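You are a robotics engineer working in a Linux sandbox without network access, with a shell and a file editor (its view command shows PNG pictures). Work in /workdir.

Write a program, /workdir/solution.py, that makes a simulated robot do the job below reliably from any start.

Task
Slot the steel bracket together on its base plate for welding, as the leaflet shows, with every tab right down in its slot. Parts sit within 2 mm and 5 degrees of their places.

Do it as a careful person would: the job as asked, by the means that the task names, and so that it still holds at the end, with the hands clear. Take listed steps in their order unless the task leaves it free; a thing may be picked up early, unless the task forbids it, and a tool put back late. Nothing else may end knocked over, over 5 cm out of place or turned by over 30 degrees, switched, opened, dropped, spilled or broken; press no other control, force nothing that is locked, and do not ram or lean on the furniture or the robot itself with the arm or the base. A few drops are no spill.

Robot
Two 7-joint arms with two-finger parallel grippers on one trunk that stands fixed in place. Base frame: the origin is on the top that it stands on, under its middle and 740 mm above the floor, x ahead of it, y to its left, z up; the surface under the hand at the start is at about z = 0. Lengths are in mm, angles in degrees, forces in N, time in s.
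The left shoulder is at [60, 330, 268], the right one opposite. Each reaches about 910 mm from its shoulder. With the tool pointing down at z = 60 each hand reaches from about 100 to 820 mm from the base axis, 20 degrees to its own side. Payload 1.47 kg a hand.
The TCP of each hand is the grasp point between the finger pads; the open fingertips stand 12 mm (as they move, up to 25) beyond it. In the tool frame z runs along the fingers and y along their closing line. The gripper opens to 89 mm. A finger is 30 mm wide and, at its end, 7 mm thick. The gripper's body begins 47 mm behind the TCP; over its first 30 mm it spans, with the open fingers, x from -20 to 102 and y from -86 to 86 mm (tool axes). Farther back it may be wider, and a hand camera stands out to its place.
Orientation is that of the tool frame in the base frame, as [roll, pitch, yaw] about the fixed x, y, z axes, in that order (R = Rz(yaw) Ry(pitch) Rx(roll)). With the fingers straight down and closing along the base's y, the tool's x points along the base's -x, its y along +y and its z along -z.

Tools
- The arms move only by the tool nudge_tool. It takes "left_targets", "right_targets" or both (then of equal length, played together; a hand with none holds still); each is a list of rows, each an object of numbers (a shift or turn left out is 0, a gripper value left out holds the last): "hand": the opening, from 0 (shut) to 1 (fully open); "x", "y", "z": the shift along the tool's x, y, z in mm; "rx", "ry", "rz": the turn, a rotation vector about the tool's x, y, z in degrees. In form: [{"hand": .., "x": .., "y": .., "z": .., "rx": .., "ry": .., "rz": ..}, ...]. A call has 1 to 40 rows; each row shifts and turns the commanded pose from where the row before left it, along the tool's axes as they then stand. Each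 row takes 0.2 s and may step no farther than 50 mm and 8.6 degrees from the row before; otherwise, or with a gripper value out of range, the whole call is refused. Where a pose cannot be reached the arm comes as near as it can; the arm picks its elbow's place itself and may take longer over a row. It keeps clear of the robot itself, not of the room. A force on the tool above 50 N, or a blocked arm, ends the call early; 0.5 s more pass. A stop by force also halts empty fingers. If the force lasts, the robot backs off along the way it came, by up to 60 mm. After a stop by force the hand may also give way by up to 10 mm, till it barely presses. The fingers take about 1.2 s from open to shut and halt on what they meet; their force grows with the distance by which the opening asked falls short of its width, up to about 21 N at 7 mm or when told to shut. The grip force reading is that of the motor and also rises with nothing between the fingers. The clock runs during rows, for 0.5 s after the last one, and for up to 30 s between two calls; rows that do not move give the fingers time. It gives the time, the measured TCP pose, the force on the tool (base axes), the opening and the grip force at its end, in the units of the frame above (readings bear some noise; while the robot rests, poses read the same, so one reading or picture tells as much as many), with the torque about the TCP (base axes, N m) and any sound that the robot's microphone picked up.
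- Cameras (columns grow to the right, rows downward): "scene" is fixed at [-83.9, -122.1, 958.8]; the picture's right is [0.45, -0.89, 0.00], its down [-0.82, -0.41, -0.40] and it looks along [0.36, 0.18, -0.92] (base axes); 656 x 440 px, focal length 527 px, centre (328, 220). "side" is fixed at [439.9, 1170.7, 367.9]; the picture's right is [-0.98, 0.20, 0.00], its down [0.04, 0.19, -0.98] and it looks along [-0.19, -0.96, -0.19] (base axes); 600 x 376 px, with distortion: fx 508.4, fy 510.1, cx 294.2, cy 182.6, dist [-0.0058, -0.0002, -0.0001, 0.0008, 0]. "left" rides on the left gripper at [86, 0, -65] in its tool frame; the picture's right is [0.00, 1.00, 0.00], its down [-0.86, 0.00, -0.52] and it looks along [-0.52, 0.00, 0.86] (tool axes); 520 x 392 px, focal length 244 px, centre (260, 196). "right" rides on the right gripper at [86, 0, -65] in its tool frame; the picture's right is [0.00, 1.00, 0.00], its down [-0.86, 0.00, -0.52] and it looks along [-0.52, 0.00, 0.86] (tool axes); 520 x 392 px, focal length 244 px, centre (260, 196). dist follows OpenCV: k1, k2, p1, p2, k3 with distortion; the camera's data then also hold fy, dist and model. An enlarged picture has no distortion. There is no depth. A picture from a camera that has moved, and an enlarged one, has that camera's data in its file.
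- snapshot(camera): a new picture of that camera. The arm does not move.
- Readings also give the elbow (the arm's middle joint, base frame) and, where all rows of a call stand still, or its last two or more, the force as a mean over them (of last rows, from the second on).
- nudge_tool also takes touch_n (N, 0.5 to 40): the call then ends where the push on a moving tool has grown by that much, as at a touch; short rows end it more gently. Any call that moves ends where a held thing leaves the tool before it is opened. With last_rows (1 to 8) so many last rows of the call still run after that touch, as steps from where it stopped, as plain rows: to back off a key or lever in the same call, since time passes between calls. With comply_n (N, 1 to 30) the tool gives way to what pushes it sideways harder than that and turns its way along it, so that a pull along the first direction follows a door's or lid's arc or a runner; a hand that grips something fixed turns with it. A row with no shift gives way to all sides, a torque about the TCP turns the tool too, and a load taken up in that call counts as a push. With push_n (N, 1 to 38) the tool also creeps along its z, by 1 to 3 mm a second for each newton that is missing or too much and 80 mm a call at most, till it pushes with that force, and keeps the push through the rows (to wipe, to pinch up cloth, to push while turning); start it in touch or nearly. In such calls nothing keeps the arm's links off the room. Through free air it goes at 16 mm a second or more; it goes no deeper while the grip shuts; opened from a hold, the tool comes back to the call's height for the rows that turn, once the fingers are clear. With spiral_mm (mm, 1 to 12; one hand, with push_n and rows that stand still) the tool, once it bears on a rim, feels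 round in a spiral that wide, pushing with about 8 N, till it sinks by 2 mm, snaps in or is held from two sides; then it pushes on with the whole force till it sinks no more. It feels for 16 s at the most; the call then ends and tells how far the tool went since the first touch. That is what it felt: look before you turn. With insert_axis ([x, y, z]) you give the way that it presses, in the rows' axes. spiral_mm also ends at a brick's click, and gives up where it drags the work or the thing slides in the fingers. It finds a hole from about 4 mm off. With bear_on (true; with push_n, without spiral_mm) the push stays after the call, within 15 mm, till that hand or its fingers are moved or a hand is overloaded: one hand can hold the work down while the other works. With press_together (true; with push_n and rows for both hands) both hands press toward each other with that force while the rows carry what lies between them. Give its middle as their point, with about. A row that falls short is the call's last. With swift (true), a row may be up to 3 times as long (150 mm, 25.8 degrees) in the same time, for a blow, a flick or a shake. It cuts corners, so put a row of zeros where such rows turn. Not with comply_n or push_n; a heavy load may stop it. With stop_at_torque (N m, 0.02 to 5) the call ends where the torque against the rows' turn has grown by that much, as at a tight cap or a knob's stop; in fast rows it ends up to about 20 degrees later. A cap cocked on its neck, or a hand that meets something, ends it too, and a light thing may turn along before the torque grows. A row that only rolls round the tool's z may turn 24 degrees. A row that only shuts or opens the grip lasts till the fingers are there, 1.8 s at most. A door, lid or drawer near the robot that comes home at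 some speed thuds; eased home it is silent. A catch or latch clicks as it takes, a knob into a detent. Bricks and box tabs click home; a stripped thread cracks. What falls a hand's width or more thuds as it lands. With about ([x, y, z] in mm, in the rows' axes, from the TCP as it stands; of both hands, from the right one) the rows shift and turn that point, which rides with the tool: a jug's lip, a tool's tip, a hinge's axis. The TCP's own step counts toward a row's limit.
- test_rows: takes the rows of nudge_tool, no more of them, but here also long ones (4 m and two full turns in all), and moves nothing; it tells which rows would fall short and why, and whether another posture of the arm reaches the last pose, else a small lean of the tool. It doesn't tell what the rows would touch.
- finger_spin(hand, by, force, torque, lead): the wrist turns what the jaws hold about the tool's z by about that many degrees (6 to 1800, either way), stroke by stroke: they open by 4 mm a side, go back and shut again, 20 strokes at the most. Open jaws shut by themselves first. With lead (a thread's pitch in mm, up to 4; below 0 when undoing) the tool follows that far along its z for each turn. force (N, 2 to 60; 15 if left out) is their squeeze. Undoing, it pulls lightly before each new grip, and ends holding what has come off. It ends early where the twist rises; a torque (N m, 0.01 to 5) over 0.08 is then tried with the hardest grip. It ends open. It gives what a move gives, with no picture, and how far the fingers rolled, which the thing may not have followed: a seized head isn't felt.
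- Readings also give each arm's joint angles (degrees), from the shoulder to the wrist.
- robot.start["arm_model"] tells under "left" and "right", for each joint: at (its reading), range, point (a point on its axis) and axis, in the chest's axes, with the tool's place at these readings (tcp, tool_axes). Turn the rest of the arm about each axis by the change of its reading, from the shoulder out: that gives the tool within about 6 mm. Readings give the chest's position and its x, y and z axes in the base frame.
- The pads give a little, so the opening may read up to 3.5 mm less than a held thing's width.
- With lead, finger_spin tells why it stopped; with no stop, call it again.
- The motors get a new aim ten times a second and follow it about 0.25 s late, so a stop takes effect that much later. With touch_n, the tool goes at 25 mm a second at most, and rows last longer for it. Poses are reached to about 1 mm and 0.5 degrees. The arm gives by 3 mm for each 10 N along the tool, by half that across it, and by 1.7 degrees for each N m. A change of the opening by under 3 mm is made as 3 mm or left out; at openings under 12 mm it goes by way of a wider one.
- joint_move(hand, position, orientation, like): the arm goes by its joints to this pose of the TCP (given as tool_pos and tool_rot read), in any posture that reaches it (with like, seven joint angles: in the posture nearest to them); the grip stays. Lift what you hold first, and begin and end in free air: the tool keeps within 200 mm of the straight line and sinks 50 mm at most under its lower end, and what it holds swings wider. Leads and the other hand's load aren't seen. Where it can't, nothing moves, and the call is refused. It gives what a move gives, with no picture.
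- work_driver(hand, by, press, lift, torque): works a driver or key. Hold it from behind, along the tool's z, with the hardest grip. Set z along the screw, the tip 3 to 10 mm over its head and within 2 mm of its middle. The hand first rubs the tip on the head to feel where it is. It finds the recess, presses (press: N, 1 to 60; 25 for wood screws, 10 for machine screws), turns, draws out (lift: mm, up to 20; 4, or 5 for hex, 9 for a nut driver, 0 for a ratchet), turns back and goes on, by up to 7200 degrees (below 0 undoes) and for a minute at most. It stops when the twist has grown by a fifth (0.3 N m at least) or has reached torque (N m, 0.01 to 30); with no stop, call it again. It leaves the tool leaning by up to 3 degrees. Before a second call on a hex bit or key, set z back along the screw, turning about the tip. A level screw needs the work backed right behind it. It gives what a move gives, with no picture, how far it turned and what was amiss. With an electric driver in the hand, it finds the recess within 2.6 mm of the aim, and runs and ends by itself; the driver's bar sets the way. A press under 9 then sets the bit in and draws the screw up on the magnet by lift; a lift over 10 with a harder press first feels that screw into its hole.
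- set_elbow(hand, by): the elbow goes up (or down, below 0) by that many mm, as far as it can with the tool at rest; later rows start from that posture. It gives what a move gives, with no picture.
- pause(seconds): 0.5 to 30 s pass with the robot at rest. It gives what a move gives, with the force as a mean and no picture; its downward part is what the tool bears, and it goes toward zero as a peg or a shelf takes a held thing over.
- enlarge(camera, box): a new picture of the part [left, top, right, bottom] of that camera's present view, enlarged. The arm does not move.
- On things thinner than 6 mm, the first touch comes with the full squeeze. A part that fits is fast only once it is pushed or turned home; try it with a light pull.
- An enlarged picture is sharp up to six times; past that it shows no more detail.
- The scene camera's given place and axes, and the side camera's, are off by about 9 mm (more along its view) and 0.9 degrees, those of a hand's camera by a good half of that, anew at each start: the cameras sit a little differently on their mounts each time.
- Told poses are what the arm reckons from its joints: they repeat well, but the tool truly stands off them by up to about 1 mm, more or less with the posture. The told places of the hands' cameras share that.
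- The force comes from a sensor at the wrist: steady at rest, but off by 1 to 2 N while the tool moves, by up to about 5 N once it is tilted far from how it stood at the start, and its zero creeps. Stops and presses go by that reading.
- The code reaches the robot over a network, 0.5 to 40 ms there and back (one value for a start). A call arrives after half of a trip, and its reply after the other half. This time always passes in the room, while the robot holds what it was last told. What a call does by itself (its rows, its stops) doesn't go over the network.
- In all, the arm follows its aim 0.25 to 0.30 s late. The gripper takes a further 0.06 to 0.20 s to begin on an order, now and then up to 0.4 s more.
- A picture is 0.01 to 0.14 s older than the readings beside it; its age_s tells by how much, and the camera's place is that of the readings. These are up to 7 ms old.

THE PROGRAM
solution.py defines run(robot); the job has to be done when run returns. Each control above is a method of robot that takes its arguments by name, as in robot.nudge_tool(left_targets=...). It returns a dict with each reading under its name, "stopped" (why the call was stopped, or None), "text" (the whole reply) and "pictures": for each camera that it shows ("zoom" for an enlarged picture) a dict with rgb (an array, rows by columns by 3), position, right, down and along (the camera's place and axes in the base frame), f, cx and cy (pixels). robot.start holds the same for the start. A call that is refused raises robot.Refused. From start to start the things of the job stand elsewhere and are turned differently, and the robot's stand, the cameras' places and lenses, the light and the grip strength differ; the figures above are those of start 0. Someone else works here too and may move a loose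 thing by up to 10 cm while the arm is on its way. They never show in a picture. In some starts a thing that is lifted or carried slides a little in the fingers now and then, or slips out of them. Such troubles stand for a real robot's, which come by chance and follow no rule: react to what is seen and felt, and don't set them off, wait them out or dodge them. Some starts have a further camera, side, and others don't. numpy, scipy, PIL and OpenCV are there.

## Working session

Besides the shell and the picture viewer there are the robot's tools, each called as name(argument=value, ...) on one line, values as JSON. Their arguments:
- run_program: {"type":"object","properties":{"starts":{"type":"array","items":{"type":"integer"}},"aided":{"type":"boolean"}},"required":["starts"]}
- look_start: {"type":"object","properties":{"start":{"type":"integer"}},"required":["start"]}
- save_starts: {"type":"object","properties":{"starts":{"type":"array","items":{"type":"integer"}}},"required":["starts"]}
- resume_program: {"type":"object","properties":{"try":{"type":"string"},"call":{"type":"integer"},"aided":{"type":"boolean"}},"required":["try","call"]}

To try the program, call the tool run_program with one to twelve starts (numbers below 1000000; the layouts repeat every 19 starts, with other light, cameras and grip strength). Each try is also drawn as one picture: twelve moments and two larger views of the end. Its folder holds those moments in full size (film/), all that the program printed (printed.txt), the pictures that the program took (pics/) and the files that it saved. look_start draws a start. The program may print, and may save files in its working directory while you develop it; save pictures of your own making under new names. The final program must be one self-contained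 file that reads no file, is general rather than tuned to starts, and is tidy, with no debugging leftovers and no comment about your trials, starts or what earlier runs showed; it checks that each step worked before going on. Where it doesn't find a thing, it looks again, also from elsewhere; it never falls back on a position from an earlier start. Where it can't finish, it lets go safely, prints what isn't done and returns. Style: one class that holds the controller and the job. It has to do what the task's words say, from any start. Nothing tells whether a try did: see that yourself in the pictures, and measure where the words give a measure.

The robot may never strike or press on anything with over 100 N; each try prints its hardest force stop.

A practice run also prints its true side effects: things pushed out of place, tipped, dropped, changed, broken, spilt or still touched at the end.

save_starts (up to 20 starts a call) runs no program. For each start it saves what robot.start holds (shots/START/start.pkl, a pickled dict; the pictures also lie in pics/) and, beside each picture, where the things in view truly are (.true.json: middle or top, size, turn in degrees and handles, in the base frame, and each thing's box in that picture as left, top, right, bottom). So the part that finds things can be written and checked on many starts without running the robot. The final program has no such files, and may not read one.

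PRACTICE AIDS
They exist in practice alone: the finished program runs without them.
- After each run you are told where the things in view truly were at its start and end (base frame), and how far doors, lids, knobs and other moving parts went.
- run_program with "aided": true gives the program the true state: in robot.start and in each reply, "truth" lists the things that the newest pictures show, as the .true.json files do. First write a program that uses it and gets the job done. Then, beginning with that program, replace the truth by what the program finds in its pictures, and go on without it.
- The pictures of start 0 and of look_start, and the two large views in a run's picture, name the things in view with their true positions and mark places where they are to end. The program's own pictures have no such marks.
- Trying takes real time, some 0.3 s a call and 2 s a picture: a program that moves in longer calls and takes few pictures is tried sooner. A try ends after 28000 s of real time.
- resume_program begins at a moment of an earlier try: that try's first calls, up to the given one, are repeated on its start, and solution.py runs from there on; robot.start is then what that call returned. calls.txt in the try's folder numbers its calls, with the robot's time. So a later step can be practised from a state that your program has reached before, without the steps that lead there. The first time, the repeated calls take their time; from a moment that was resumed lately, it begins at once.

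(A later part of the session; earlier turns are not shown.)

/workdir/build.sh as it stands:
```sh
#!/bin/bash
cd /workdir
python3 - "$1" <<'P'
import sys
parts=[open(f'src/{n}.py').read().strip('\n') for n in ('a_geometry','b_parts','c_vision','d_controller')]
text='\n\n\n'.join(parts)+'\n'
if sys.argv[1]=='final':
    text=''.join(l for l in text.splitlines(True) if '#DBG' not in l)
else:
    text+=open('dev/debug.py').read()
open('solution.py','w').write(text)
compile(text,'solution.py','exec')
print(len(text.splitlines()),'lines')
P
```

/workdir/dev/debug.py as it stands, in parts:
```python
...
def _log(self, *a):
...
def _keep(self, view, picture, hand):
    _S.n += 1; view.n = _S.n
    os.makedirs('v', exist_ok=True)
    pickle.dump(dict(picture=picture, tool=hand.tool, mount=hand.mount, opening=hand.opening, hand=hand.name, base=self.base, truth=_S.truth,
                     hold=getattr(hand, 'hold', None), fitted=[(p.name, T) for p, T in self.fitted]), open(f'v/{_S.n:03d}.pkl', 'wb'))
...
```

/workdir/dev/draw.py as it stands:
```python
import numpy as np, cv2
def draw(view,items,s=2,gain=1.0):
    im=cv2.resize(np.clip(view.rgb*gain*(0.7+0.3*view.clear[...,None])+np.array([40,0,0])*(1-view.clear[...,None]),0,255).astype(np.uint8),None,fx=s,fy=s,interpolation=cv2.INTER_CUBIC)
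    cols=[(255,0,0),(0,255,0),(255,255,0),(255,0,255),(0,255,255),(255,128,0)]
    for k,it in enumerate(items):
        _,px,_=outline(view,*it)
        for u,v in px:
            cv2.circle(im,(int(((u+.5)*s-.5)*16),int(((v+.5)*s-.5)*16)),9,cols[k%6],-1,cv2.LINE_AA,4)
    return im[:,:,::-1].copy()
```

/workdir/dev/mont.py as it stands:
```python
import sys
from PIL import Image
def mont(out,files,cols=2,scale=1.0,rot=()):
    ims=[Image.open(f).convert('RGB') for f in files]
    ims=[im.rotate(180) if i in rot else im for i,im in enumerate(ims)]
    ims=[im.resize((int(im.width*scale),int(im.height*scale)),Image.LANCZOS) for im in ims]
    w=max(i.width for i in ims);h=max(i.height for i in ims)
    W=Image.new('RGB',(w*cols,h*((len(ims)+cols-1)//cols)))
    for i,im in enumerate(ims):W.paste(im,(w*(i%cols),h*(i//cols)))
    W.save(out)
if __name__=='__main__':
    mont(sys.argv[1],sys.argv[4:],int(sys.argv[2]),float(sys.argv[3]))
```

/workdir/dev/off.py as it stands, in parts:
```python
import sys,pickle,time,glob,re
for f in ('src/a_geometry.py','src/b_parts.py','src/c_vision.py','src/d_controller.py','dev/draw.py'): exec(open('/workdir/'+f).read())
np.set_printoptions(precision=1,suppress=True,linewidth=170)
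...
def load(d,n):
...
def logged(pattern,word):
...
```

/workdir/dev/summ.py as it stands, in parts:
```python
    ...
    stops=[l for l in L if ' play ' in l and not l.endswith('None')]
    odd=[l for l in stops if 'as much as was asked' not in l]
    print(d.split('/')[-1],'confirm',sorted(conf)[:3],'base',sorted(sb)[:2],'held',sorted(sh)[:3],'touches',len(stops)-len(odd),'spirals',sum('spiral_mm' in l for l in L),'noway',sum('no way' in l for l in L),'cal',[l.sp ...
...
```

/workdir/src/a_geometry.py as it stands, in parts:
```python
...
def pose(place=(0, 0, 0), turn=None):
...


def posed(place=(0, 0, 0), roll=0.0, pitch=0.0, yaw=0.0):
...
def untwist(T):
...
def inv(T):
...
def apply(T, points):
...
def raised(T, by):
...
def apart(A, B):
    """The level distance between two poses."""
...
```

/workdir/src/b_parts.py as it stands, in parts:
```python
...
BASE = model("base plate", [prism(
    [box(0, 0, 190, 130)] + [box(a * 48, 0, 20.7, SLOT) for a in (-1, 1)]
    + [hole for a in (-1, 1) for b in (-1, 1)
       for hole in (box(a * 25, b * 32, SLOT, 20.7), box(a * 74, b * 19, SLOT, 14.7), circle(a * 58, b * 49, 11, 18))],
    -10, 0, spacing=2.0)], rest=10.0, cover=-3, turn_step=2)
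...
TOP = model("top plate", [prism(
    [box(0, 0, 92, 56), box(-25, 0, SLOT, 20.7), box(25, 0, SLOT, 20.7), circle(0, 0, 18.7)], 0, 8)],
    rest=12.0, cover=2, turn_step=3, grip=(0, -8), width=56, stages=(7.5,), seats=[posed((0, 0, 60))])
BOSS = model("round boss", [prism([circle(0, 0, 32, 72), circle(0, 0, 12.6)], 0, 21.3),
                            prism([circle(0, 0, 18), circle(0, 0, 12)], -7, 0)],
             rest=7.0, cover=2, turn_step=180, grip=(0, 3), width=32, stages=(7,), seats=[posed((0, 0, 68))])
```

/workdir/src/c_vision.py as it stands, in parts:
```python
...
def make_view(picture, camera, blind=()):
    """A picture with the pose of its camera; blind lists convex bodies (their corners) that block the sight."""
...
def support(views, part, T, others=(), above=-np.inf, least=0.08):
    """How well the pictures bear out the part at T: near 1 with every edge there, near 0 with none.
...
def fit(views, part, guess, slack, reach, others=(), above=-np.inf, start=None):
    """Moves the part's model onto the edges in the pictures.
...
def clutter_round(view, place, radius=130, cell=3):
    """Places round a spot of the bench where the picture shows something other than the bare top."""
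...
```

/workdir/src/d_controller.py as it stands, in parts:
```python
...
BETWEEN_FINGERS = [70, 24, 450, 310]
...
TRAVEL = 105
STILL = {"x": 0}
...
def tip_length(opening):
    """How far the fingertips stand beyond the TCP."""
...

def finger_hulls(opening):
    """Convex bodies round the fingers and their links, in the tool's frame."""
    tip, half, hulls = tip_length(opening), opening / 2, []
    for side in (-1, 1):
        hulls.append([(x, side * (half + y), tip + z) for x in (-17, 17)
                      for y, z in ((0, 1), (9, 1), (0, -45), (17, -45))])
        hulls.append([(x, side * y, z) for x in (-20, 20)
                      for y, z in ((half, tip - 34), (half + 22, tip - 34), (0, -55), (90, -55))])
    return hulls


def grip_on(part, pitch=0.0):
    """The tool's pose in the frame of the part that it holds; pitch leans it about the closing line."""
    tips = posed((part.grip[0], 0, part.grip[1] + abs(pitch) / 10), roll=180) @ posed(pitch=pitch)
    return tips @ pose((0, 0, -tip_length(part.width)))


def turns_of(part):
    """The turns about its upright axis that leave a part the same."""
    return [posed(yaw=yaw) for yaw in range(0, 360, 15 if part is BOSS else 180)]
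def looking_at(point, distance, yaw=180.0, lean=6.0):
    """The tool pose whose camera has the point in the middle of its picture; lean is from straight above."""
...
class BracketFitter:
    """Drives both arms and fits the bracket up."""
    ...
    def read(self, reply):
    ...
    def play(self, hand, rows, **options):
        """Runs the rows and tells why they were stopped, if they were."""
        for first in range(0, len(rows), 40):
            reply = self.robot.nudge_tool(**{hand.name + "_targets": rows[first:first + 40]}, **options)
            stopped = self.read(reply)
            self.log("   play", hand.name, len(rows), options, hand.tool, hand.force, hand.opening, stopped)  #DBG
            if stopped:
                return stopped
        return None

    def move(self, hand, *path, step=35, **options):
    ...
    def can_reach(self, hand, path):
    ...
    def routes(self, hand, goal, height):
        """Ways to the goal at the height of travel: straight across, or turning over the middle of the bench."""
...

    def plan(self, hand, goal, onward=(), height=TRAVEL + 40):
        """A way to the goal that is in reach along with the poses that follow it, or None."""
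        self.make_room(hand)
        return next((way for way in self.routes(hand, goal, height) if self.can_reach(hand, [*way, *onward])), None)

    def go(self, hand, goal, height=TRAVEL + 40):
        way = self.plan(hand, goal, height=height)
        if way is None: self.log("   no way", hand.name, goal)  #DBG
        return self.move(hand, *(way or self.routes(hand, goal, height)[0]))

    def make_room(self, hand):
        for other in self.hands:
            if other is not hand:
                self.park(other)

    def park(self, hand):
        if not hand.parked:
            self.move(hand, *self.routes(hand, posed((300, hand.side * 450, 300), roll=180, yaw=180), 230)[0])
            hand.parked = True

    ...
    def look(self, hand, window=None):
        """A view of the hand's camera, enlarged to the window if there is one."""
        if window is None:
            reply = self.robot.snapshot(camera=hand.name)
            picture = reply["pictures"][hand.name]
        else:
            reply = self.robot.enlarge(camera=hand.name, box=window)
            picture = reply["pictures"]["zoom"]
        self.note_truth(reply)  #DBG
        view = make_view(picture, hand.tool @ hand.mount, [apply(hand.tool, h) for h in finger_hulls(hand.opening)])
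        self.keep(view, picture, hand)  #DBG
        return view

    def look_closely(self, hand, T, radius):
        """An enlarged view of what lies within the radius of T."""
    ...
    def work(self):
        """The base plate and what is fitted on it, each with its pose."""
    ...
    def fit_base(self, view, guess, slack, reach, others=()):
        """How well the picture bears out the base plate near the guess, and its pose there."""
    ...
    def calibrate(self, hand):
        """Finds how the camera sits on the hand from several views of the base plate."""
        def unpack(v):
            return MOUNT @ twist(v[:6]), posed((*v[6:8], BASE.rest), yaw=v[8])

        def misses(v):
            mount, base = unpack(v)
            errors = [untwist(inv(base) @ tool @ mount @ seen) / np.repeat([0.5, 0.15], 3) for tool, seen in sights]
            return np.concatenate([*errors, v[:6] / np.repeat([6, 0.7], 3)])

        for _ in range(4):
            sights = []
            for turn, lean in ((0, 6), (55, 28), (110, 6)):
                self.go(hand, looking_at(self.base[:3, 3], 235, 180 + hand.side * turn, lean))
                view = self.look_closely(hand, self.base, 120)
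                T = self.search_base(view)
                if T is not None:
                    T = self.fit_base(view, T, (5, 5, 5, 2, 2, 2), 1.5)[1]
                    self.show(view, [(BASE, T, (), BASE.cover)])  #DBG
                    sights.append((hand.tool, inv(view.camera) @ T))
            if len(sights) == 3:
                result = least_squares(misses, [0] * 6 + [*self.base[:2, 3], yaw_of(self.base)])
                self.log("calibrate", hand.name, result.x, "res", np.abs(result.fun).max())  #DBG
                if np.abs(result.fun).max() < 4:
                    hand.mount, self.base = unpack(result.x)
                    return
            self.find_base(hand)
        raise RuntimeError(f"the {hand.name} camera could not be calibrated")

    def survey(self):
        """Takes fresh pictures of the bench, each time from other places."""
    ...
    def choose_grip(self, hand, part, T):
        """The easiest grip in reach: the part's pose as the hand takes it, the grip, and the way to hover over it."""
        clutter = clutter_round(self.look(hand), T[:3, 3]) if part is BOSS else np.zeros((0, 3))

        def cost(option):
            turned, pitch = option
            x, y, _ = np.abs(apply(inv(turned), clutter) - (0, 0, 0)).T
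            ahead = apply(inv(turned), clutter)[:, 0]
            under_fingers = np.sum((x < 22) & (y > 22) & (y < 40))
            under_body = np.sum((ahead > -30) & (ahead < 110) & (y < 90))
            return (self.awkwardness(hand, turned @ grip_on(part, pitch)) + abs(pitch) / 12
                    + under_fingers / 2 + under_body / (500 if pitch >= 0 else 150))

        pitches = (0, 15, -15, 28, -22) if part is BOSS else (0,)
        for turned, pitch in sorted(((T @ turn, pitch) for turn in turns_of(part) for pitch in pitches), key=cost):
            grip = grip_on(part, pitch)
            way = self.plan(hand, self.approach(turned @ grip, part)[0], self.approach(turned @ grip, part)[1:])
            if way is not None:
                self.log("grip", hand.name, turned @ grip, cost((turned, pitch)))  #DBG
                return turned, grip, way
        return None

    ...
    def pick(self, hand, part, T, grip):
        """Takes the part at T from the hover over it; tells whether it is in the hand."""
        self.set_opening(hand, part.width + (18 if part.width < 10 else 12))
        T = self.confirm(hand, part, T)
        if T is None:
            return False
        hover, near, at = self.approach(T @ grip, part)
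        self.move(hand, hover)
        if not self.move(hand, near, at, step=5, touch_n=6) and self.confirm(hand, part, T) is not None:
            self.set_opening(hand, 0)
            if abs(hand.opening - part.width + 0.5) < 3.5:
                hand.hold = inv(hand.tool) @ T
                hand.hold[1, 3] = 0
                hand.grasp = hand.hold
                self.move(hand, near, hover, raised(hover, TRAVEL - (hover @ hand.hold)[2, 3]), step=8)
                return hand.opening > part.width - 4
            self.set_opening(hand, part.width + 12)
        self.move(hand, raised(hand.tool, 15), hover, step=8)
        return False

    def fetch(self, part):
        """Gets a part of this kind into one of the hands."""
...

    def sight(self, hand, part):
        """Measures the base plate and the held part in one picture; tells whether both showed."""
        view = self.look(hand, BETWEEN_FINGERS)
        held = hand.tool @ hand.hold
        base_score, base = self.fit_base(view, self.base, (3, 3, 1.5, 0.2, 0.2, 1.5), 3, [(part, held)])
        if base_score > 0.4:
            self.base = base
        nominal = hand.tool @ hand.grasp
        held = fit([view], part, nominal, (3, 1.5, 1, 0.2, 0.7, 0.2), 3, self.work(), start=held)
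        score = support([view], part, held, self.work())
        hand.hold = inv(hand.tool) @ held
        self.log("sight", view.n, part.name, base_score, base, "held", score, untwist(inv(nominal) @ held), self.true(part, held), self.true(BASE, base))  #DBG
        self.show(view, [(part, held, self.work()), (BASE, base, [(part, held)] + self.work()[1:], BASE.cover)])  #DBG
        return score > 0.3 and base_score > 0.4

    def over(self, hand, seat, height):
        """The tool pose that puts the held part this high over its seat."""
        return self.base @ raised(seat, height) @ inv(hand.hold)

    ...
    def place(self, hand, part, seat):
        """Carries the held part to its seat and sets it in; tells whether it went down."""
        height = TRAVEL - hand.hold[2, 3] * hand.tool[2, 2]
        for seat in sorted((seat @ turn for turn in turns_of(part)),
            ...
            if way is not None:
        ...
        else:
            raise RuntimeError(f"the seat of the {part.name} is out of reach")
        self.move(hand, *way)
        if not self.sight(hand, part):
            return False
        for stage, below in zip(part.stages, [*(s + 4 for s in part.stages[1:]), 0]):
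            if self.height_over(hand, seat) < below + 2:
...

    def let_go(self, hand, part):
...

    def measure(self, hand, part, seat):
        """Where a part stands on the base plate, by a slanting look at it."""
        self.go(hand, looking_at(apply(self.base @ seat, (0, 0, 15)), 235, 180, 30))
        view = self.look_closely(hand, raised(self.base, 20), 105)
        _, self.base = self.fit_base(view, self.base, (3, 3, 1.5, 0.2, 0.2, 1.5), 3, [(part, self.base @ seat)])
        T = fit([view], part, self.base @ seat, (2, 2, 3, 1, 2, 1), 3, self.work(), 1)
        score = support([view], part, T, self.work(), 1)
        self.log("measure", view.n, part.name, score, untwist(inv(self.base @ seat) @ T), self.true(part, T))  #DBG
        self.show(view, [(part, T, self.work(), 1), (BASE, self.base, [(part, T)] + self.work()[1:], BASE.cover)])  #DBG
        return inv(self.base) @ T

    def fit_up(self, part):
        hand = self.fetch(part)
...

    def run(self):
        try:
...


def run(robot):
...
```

```bash
cd /workdir; cat > dev/t8.py <<'E'
exec(open('/workdir/dev/off.py').read())
res={}
def search(s,part,hold):
    out=[]
    pivot=s.tool@pose((0,0,12))
    for drop in range(0,19,3):
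        for pitch in (0,-5,5):
            G=raised(pivot@posed(pitch=pitch)@inv(pivot)@s.tool@hold,-drop)
            T=fit([s.view],part,G,(2,1.5,1.5,.2,1.5,.2),2.5,s.work)
            out.append((support([s.view],part,T,s.work),drop,pitch,T))
    return out
for k,(d,n,part,l) in enumerate(logged('01[12]_*','sight')):
    if k%2 or (d.endswith('t6') and part is TOP): continue
    s=load(d,n); held=s.tool@s.hold
    good=fit([s.view],part,held,(3,1.5,1,.2,.7,.2),3,s.work)
    sg=support([s.view],part,good,s.work)
    out=search(s,part,inv(s.tool)@raised(good,7))
    best=max(out,key=lambda o:o[0]); e=untwist(inv(good)@best[3])
    wrong=max([o[0] for o in out if abs(o[3][2,3]-good[2,3])>3 or abs(untwist(inv(good)@o[3])[4])>3])
    res.setdefault(part.name,[]).append([sg,wrong/sg,abs(e[0]),abs(e[2]),abs(e[4])])
np.set_printoptions(precision=2)
for k,v in res.items():
    v=np.array(v); print(k,len(v),'good, wrong/good, |dx| |dz| |dpitch|'); print('  min',v.min(0)); print('  med',np.median(v,0)); print('  90%',np.percentile(v,90,axis=0)); print('  max',v.max(0))
E
time python3 dev/t8.py
```

```text
long web 12 good, wrong/good, |dx| |dz| |dpitch|
  min [0.65 0.71 0.   0.11 0.06]
  med [0.77 0.84 0.05 0.22 0.19]
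  90% [0.89 0.92 0.11 0.51 0.32]
  max [0.95 0.94 0.12 0.64 0.34]
cross rib 47 good, wrong/good, |dx| |dz| |dpitch|
  min [0.54 0.78 0.   0.   0.  ]
  med [0.68 0.89 0.02 0.18 0.14]
  90% [0.77 0.95 1.74 1.56 2.59]
  max [0.78 1.17 2.32 5.85 4.19]
end plate 24 good, wrong/good, |dx| |dz| |dpitch|
  min [0.48 0.74 0.   0.   0.  ]
  med [0.65 0.86 0.17 0.26 0.42]
  90% [0.74 1.01 0.94 0.9  2.06]
  max [0.78 1.48 1.45 4.27 4.66]
top plate 11 good, wrong/good, |dx| |dz| |dpitch|
  min [0.52 0.64 0.01 0.02 0.05]
  med [0.61 0.8  0.05 0.19 0.22]
  90% [0.69 0.91 0.21 0.66 0.98]
  max [0.73 0.93 0.38 0.72 1.24]
round boss 11 good, wrong/good, |dx| |dz| |dpitch|
  min [0.69 0.22 0.15 0.09 0.03]
  med [0.77 0.69 0.42 0.31 0.48]
  90% [0.79 0.95 1.13 0.6  1.81]
  max [0.8  0.97 1.15 1.16 2.38]
real	0m38.331s
user	0m38.068s
sys	0m0.143s
```

```bash
cd /workdir; python3 - <<'E'
d=open('src/d_controller.py').read()
def rep(old,new,count=1):
    global d
    assert d.count(old)>=1,old
    d=d.replace(old,new)
def between(a,b,new):
    global d
    i=d.index(a); j=d.index(b,i); d=d[:i]+new+d[j:]
between("def finger_hulls","def grip_on",'''def finger_hulls(opening):
    """Convex bodies round the fingers and their links, in the tool's frame."""
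    tip, half, hulls = tip_length(opening), opening / 2, []
    for side in (-1, 1):
        hulls.append([(x, side * (half + y), tip + z) for x in (-17, 17)
                      for y, z in ((0, 1), (9, 1), (0, -45), (17, -45))])
        hulls.append([(x, side * y, z) for x in (-20, 20)
                      for y, z in ((half, tip - 34), (half + 22, tip - 34), (0, -55), (half + 45, -55))])
    return hulls


def block(xs, ys, zs):
    return [(x, y, z) for x in xs for y in ys for z in zs]


BODY_HULLS = [block((-40, 40), (-55, 55), (-60, -280)), block((20, 104), (-25, 25), (-45, -100))]


''')
between("    def plan(self","    def make_room",'''    def plan(self, hand, goal, onward=(), height=TRAVEL + 40):
        """A way to the goal that is in reach along with the poses that follow it, or None."""
        return next((way for way in self.routes(hand, goal, height) if self.can_reach(hand, [*way, *onward])), None)

    def go(self, hand, goal):
        self.park(self.other(hand))
        way = self.plan(hand, goal)
        if way is None: self.log("   no way", hand.name, goal)  #DBG
        return self.move(hand, *(way or self.routes(hand, goal, TRAVEL + 40)[0]))

    def other(self, hand):
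        return self.hands[hand is self.hands[0]]

''')
between("    def make_room","    def park","")
rep('''        view = make_view(picture, hand.tool @ hand.mount, [apply(hand.tool, h) for h in finger_hulls(hand.opening)])
''','''        other = self.other(hand)
        blind = [apply(hand.tool, hull) for hull in finger_hulls(hand.opening)]
        blind += [apply(other.tool, hull) for hull in finger_hulls(other.opening) + BODY_HULLS]
        view = make_view(picture, hand.tool @ hand.mount, blind)
''')
rep('''        clutter = clutter_round(''','''        self.park(self.other(hand))
        clutter = clutter_round(''')
between("    def sight(self","    def over(",'''    def watch(self, hand, T):
        """Sets the hand aside where its camera sees the face of a part at T."""
        def cost(tool):
            return (abs(tool[:3, 0] @ T[:3, 0]) * 2 + max(apply(tool, (86, 0, -65))[0] - 400, 0) / 20
                    + max(230 - tool[0, 3], 0) / 60)

        target = (*T[:2, 3], 60)
        for tool in sorted((looking_at(target, 360, hand.side * bearing, 52) for bearing in range(30, 130, 15)), key=cost):
            way = self.plan(hand, tool, height=200)
            if way is not None:
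                self.move(hand, *way)
                return
        self.log("   no way to watch")  #DBG

    def both_views(self, hand, part, T):
        """Views of a part at T from both hands, placed by the base plate; none if that is not where it was."""
        views = []
        for seer in (hand, self.other(hand)):
            if seer is hand:
                view = self.look(hand, BETWEEN_FINGERS)
            elif not seer.parked:
                view = self.look_closely(seer, pose((T[:3, 3] + self.base[:3, 3]) / 2 + (0, 0, 15)), 95)
            else:
                break
            score, base = self.fit_base(view, self.base, (3, 3, 2, 0.2, 0.2, 1.5), 3.5, [(part, T)])
            self.log("   base", view.n, score, base, self.true(BASE, base))  #DBG
            if score < 0.35:
                break
            if seer is hand:
                self.base = base
            view.camera = self.base @ inv(base) @ view.camera
            views.append(view)
        return views

    def sight(self, hand, part):
        """Measures the base plate and the held part together; tells whether both showed."""
        def tried(guess):
            T = fit(views, part, guess, (3, 1.5, 3, 0.2, 2, 0.2), 3, self.work())
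            return support(views, part, T, self.work()), T

        views = self.both_views(hand, part, hand.tool @ hand.hold)
        if not views:
            return False
        score, held = tried(hand.tool @ hand.hold)
        if hand.clearness is None or score < 0.85 * hand.clearness:
            pads = hand.tool @ pose((0, 0, 12))
            slid = [tried(raised(pads @ posed(pitch=pitch) @ inv(pads) @ hand.tool @ hand.hold, -drop))
                    for drop in range(0, 21, 4) for pitch in (0, -5, 5)]
            self.log("   slid", score, *[round(s, 2) for s, _ in slid])  #DBG
            score, held = max([(score * 1.03, held), *slid], key=lambda pair: pair[0])
        hand.hold, hand.clearness = inv(hand.tool) @ held, score
        self.log("sight", views[0].n, part.name, "held", score, untwist(inv(hand.grasp) @ hand.hold), self.true(part, held), len(views), [round(support([v], part, held, self.work()), 2) for v in views])  #DBG
        for view in views: self.show(view, [(part, held, self.work()), (BASE, self.base, [(part, held)] + self.work()[1:], BASE.cover)])  #DBG
        return score > 0.3

''')
rep("hand.grasp = hand.hold\n","hand.clearness = None\n                hand.grasp = hand.hold  #DBG\n")
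rep('''        self.move(hand, *way)
        if not self.sight(hand, part):
            return False
''','''        if self.move(hand, *way):
            return False
        self.watch(self.other(hand), self.base @ seat)
        if not self.sight(hand, part):
            return False
''')
between("    def measure(self","    def fit_up",'''    def measure(self, hand, part, seat):
        """Where a part stands on the base plate."""
        views = self.both_views(hand, part, self.base @ seat)
        T = fit(views, part, self.base @ seat, (2, 2, 3, 1, 2, 1), 3, self.work(), 1)
        score = support(views, part, T, self.work(), 1)
        self.log("measure", views[0].n, part.name, score, untwist(inv(self.base @ seat) @ T), self.true(part, T))  #DBG
        for view in views: self.show(view, [(part, T, self.work(), 1), (BASE, self.base, [(part, T)] + self.work()[1:], BASE.cover)])  #DBG
        return inv(self.base) @ T

''')
rep('''            if stopped:
                return stopped
''','''            if stopped and "left the tool" in stopped: self.event(hand)  #DBG
            if stopped:
                return stopped
''')
open('src/d_controller.py','w').write(d)
g=open('dev/debug.py').read()
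g=g.replace("pickle.dump(dict(picture=picture,","pickle.dump(dict(picture=picture, clear=view.clear,")
g+='''
def _event(self, hand):
    self.robot.pause(seconds=1.5)
    r = self.robot.snapshot(camera='scene'); a = r.get('truth', [])
    r = self.robot.snapshot(camera=hand.name); a = a + [t for t in r.get('truth', []) if t not in a]
    _log(self, 'EVENT', *[(t['name'], t['centre'], t['yaw'], t['tilt']) for t in a if t['name'] in _NAMES and np.linalg.norm(np.array(t['centre'][:2]) - hand.tool[:2, 3]) < 130 and t['name'] != 'slotted base plate'])
BracketFitter.event = _event
'''
open('dev/debug.py','w').write(g)
s=open('dev/summ.py').read()
s=s.replace("""sb=[float(re.search(r' (-?\\d\\.\\d\\d) \\[',l).group(1)) for l in L if ' sight ' in l]""","""sb=[float(l.split()[3]) for l in L if '    base ' in l]""").replace("if 'as much as was asked' not in l","if 'as much as was asked' not in l and 'it sank' not in l")
open('dev/summ.py','w').write(s)
E
./build.sh dev
```

```text
925 lines
```

run_program(starts=[6], aided=true)

```text
start 6: the program ran to its end; ended at 517 s after 288 calls; force stops 0; side effects: none; picture: runs/013_start6/film.png
truly, at the start (base frame, mm): slotted base plate middle [238.0, 86.0, 5.0], turned -25.0 degrees; long web middle [310.0, 265.0, 40.0], turned 0.0 degrees; cross rib middle [310.0, 315.0, 44.0], turned 0.0 degrees; end plate middle [310.0, 365.0, 29.0], turned 0.0 degrees; cross rib middle [310.0, -65.0, 44.0], turned 0.0 degrees; end plate middle [310.0, -115.0, 29.0], turned 0.0 degrees; top plate middle [350.0, -200.0, 16.0], turned 0.0 degrees; round boss middle [366.0, -322.0, 15.0], turned -57.0 degrees; leaflet middle [556.0, 71.0, 133.0], turned -81.0 degrees; parts bin middle [650.0, -370.0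, 35.0], turned -87.0 degrees
truly, at the end (base frame, mm): slotted base plate middle [238.0, 86.0, 5.0], turned -25.0 degrees; long web middle [238.0, 86.0, 35.0], turned -25.0 degrees; cross rib middle [216.0, 97.0, 39.0], turned 65.0 degrees; end plate middle [171.0, 118.0, 24.0], turned 64.0 degrees; cross rib middle [261.0, 76.0, 39.0], turned -116.0 degrees; end plate middle [305.0, 55.0, 24.0], turned -115.0 degrees; top plate middle [238.0, 87.0, 74.0], turned -26.0 degrees; round boss middle [238.0, 87.0, 86.0], turned -68.0 degrees
```

```bash
cd /workdir; python3 dev/summ.py 013; grep "sight\|measure\|pressed" runs/013_start6/log.txt | sed 's/array//' | cut -c1-150; cd runs/013_start6/v; L=$(grep "measure\|sight" ../log.txt | awk '{printf "%03d.jpg ",$3+1}'); set -- $L; python3 ../../../dev/mont.py ../../../pics/a.png 4 0.47 $1 $3 $4 $7 $9 ${13} ${14} ${16} ${19} ${20} ${22} ${24}
```

```text
013_start6 confirm [0.65, 0.66, 0.67] base [0.67, 0.68] held [0.64, 0.64, 0.64] touches 3 spirals 0 noway 0 cal ['1.05', '2.04']
90 sight 15 long web held 0.75 [-0.01 -0.23  0.    0.3  -0.02 -0.03] (1, ([-0.17,  0.99,  0.35]), 0.2, 1) 2 [0.71, 0.74]
96 sight 17 long web held 0.74 [ 0.06 -0.12 -0.2   0.43 -0.15 -0.05] (1, ([-1.06,  0.22, -0.55]), -0.3, 0) 2 [0.76, 0.72]
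105    pressed -0.44
111 measure 19 long web 0.74 [-0.35  0.22 -0.55  0.01  0.02 -0.1 ] (0, ([-0.59,  0.19, -0.05]), -0.6, 0)
157 sight 24 cross rib held 0.64 [-3.08 -0.23 -3.22  0.    4.51 -0.32] (0, ([-0.51, -0.13, -0.44]), -0.5, 4) 2 [0.71, 0.58]
160 sight 26 cross rib held 0.64 [-2.98 -0.25 -3.22 -0.03  4.44 -0.35] (0, ([-0.26, -0.73, -0.44]), 0.0, 0) 2 [0.73, 0.6]
167 sight 28 cross rib held 0.66 [-2.99 -0.27 -3.45 -0.07  4.33 -0.33] (0, ([-0.24, -0.19, -0.23]), -0.5, 0) 2 [0.75, 0.61]
175 sight 30 cross rib held 0.69 [-2.75 -0.4  -3.32 -0.1   4.24 -0.24] (0, ([ 0.64, -0.38,  0.13]), -0.4, 0) 2 [0.78, 0.63]
182    pressed -0.68
188 measure 32 cross rib 0.62 [-0.23  0.13 -0.32  0.09  0.1  -0.28] (0, ([-0.27, -0.38,  0.  ]), 0.2, 0)
231 sight 37 cross rib held 0.69 [-0.08  0.    0.32  0.11 -0.19 -0.19] (1, ([-0.68,  0.41,  0.68]), -0.5, 0) 2 [0.65, 0.7]
234 sight 39 cross rib held 0.65 [-0.04 -0.06  0.39  0.27 -0.17 -0.15] (0, ([-0.43,  0.22,  0.05]), -0.5, 0) 2 [0.64, 0.66]
245 sight 41 cross rib held 0.67 [-0.1  -0.05  0.23  0.06 -0.18 -0.15] (0, ([-0.02,  0.08,  0.08]), -0.5, 1) 2 [0.67, 0.67]
255 sight 43 cross rib held 0.64 [ 0.1  -0.11  0.21  0.01 -0.2  -0.1 ] (0, ([-0.6 , -0.64,  0.03]), -0.4, 0) 2 [0.67, 0.6]
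261    pressed -0.07
268 measure 45 cross rib 0.68 [-0.11  0.3  -0.32  0.23 -0.15 -0.14] (1, ([-1.11, -0.22,  0.21]), -0.5, 0)
310 sight 50 end plate held 0.68 [-0.43 -0.24 -1.17  0.13  2.27  0.15] (0, ([ 0.29, -0.2 , -0.39]), -0.4, 2) 2 [0.66, 0.67]
316 sight 52 end plate held 0.65 [-0.49 -0.13 -1.05  0.2   2.35  0.12] (0, ([-0.17, -0.28, -0.08]), -0.4, 0) 2 [0.76, 0.58]
322    pressed 0.04
329 measure 54 end plate 0.71 [-0.13 -0.15  0.03 -0.21 -0.32 -0.05] (0, ([-0.13, -0.18, -0.15]), -0.6, 0)
371 sight 59 end plate held 0.70 [ 0.31 -0.2   0.54  0.03 -0.2   0.02] (1, ([-1.17, -0.35, -0.39]), -0.4, 0) 2 [0.65, 0.73]
376 sight 61 end plate held 0.74 [ 0.13 -0.24  0.69  0.05  0.03  0.19] (0, ([-0.19, -0.3 ,  0.76]), -0.2, 0) 2 [0.69, 0.79]
386    pressed -0.41
393 measure 63 end plate 0.71 [ 0.18  0.3  -0.21  0.57  0.11 -0.26] (0, ([-0.51, -0.27, -0.21]), 0.3, 0)
434 sight 68 top plate held 0.72 [-0.18 -0.    0.23  0.2  -0.15 -0.1 ] (0, ([-0.12,  0.34,  0.33]), -0.3, 0) 2 [0.63, 0.78]
437 sight 70 top plate held 0.64 [ 0.02 -0.07  0.2  -0.08  0.24 -0.01] (0, ([-0.61,  0.43,  0.39]), 0.3, 1) 2 [0.62, 0.66]
442    pressed 0.32
448 measure 72 top plate 0.69 [ 0.42 -0.67  0.06 -0.14 -0.24 -0.4 ] (0, ([-0.06,  0.01,  0.14]), 0.1, 0)
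488 sight 78 round boss held 0.85 [-0.86 -0.07 -0.23 -0.02  0.59 -0.  ] (0, ([ 0.42,  0.16, -0.13]), 42.5, 0) 2 [0.82, 0.0]
491 sight 80 round boss held 0.85 [-0.82 -0.03 -0.18 -0.05  0.59 -0.  ] (0, ([ 0.21,  0.4 , -0.88]), 42.5, 1) 2 [0.85, 0.0]
500    pressed 0.21
504 measure 82 round boss 0.86 [ 0.82 -1.12  0.27 -0.5   0.14 -0.02] (0, ([-0.14,  0.64, -0.24]), 42.4, 0)
```

View /workdir/pics/a.png

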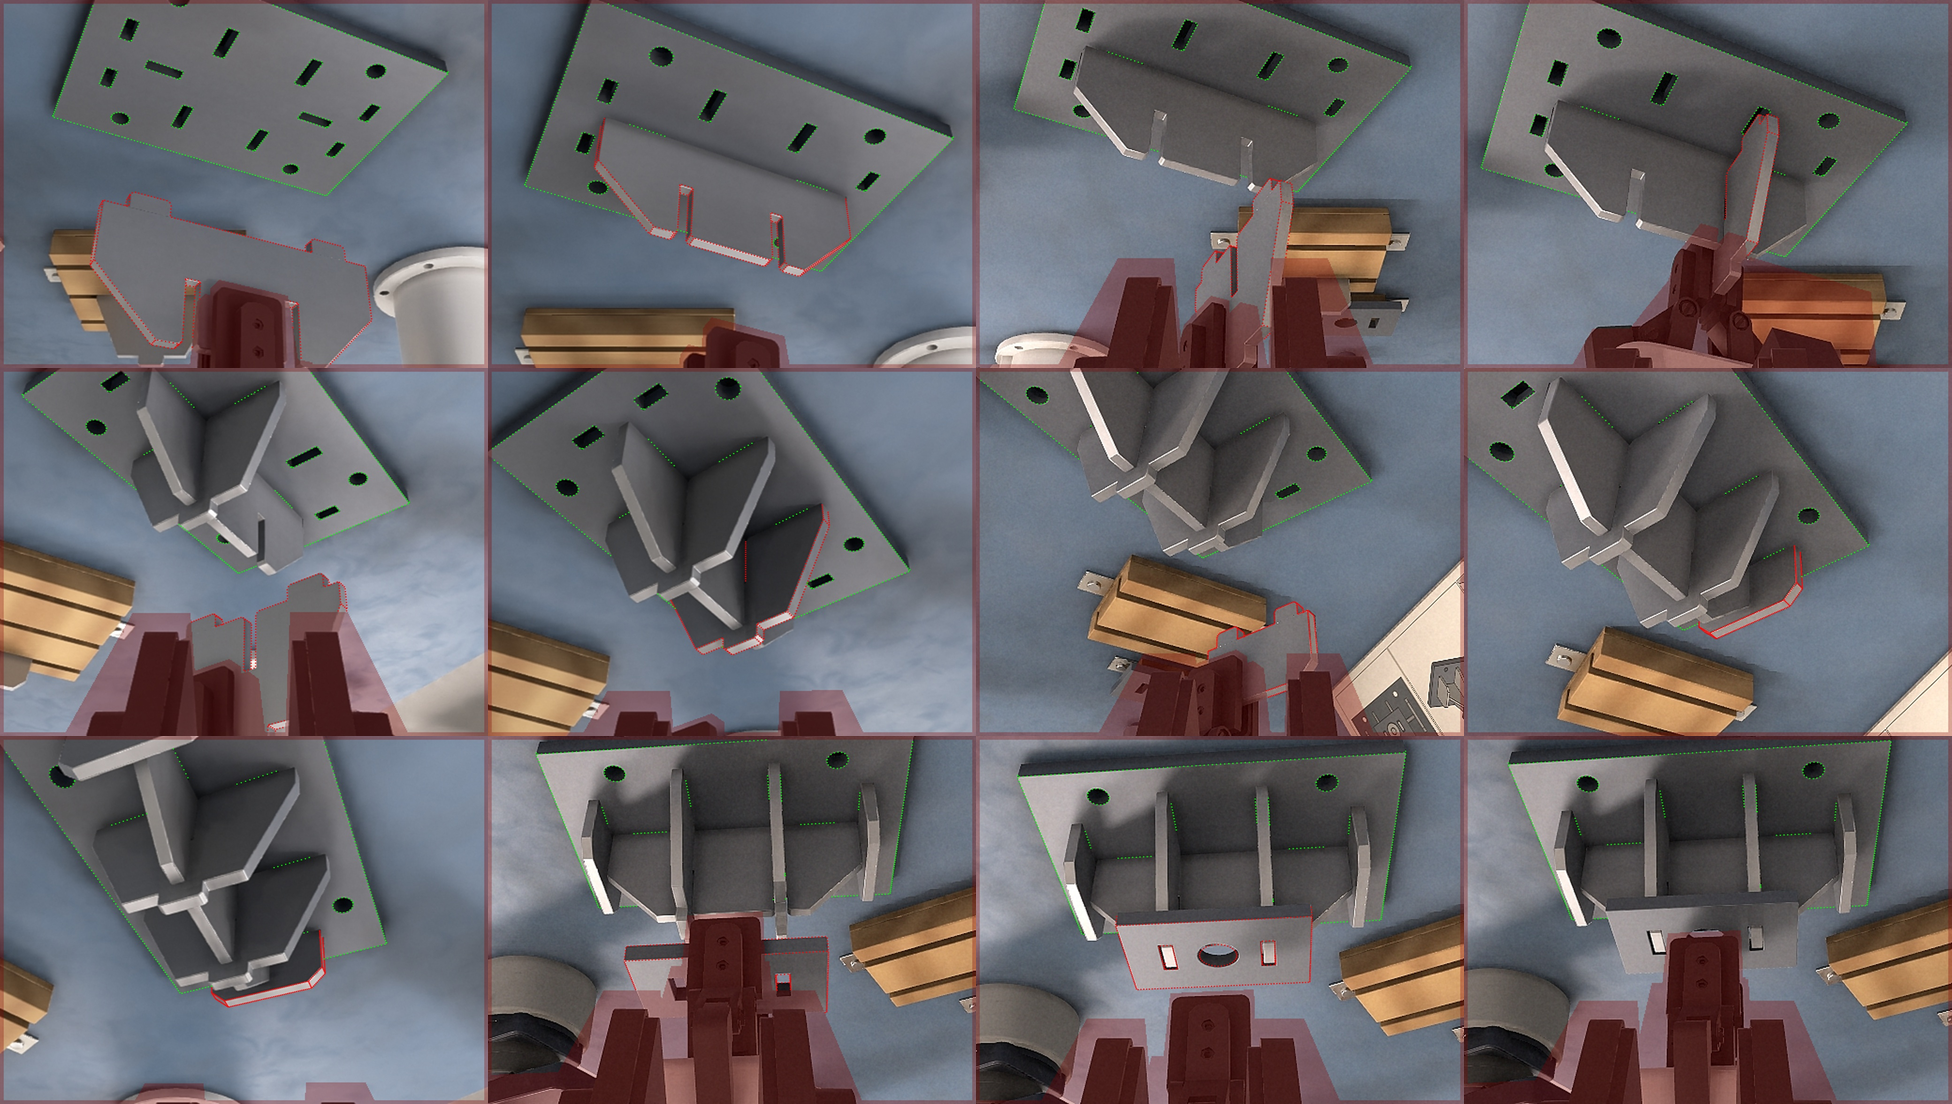

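```bash
cd /workdir; cat > dev/ed.py <<'E'
class Ed:
    def __init__(s,path='/workdir/src/d_controller.py'): s.p=path; s.d=open(path).read()
    def rep(s,old,new):
        assert s.d.count(old)==1,(s.d.count(old),old)
        s.d=s.d.replace(old,new)
    def between(s,a,b,new):
        i=s.d.index(a); j=s.d.index(b,i) if b else len(s.d); s.d=s.d[:i]+new+s.d[j:]
    def save(s): open(s.p,'w').write(s.d)
E
python3 - <<'E'
import sys; sys.path.insert(0,'/workdir/dev')
from ed import Ed
e=Ed()
e.between("    def watch(self","    def both_views",'''    def watch(self, hand, place, best):
        """Sets the hand aside where its camera sees the place, if it can along the best direction."""
        def cost(tool):
            return (3 * (1 - abs(tool[:3, 0] @ best)) + max(apply(tool, (86, 0, -65))[0] - 400, 0) / 20
                    + max(230 - tool[0, 3], 0) / 60)

        tools = [looking_at((*place[:2], 105), 350, hand.side * bearing, 59) for bearing in range(30, 130, 15)]
        for tool in sorted(tools, key=cost):
            way = self.plan(hand, tool, height=200)
            if way is not None:
                self.move(hand, *way)
                return
        self.log("   no way to watch")  #DBG

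''')
e.rep("self.watch(self.other(hand), self.base @ seat)","self.watch(self.other(hand), hand.tool[:3, 3], hand.tool[:3, 0 if part is BOSS else 1])")
e.between("    def fit_up(self","    def run(self",'''    def holds(self, hand, part):
        return hand.opening > part.width - 4

    def fit_up(self, part):
        for _ in range(5):
            hand = self.fetch(part)
            free = [seat for seat in part.seats if all(p is not part or apart(seat, T) > 10 for p, T in self.fitted)]
            seat = max(free, key=lambda seat: hand.side * (self.base @ seat)[1, 3])
            if self.place(hand, part, seat):
                self.let_go(hand, part)
                self.measure(hand, part, seat)
                self.fitted.append((part, seat))
                return
            self.play(hand, [STILL] * 5)
            if self.holds(hand, part):
                self.look(hand); self.robot.snapshot(camera="scene")  #DBG
                raise RuntimeError(f"the {part.name} does not go in")
            self.survey()

''')
e.rep("for _ in range(4):\n            for T in self.spot","for _ in range(3):\n            for T in self.spot")
e.save()
s=open('/workdir/dev/summ.py').read()
s+='''    sl={}
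    for l in L:
        m=re.search(r'sight (\\d+) (\\w+ \\w+) held (\\S+) \\[([^]]*)\\] \\((\\d+)',l)
        if m:
            sh=[float(x) for x in m.group(4).split()]
            if max(map(abs,sh))>2 or int(m.group(5))>2:
                key=(m.group(2),round(sh[2]/2),round(sh[4]/2),int(m.group(5))>2)
                if key not in sl: sl[key]=1; print('      slide',l.split()[0],m.group(1),m.group(2),m.group(3),sh[0],sh[2],sh[4],'err',m.group(5))
'''
open('/workdir/dev/summ.py','w').write(s)
E
./build.sh dev
```

```text
933 lines
```

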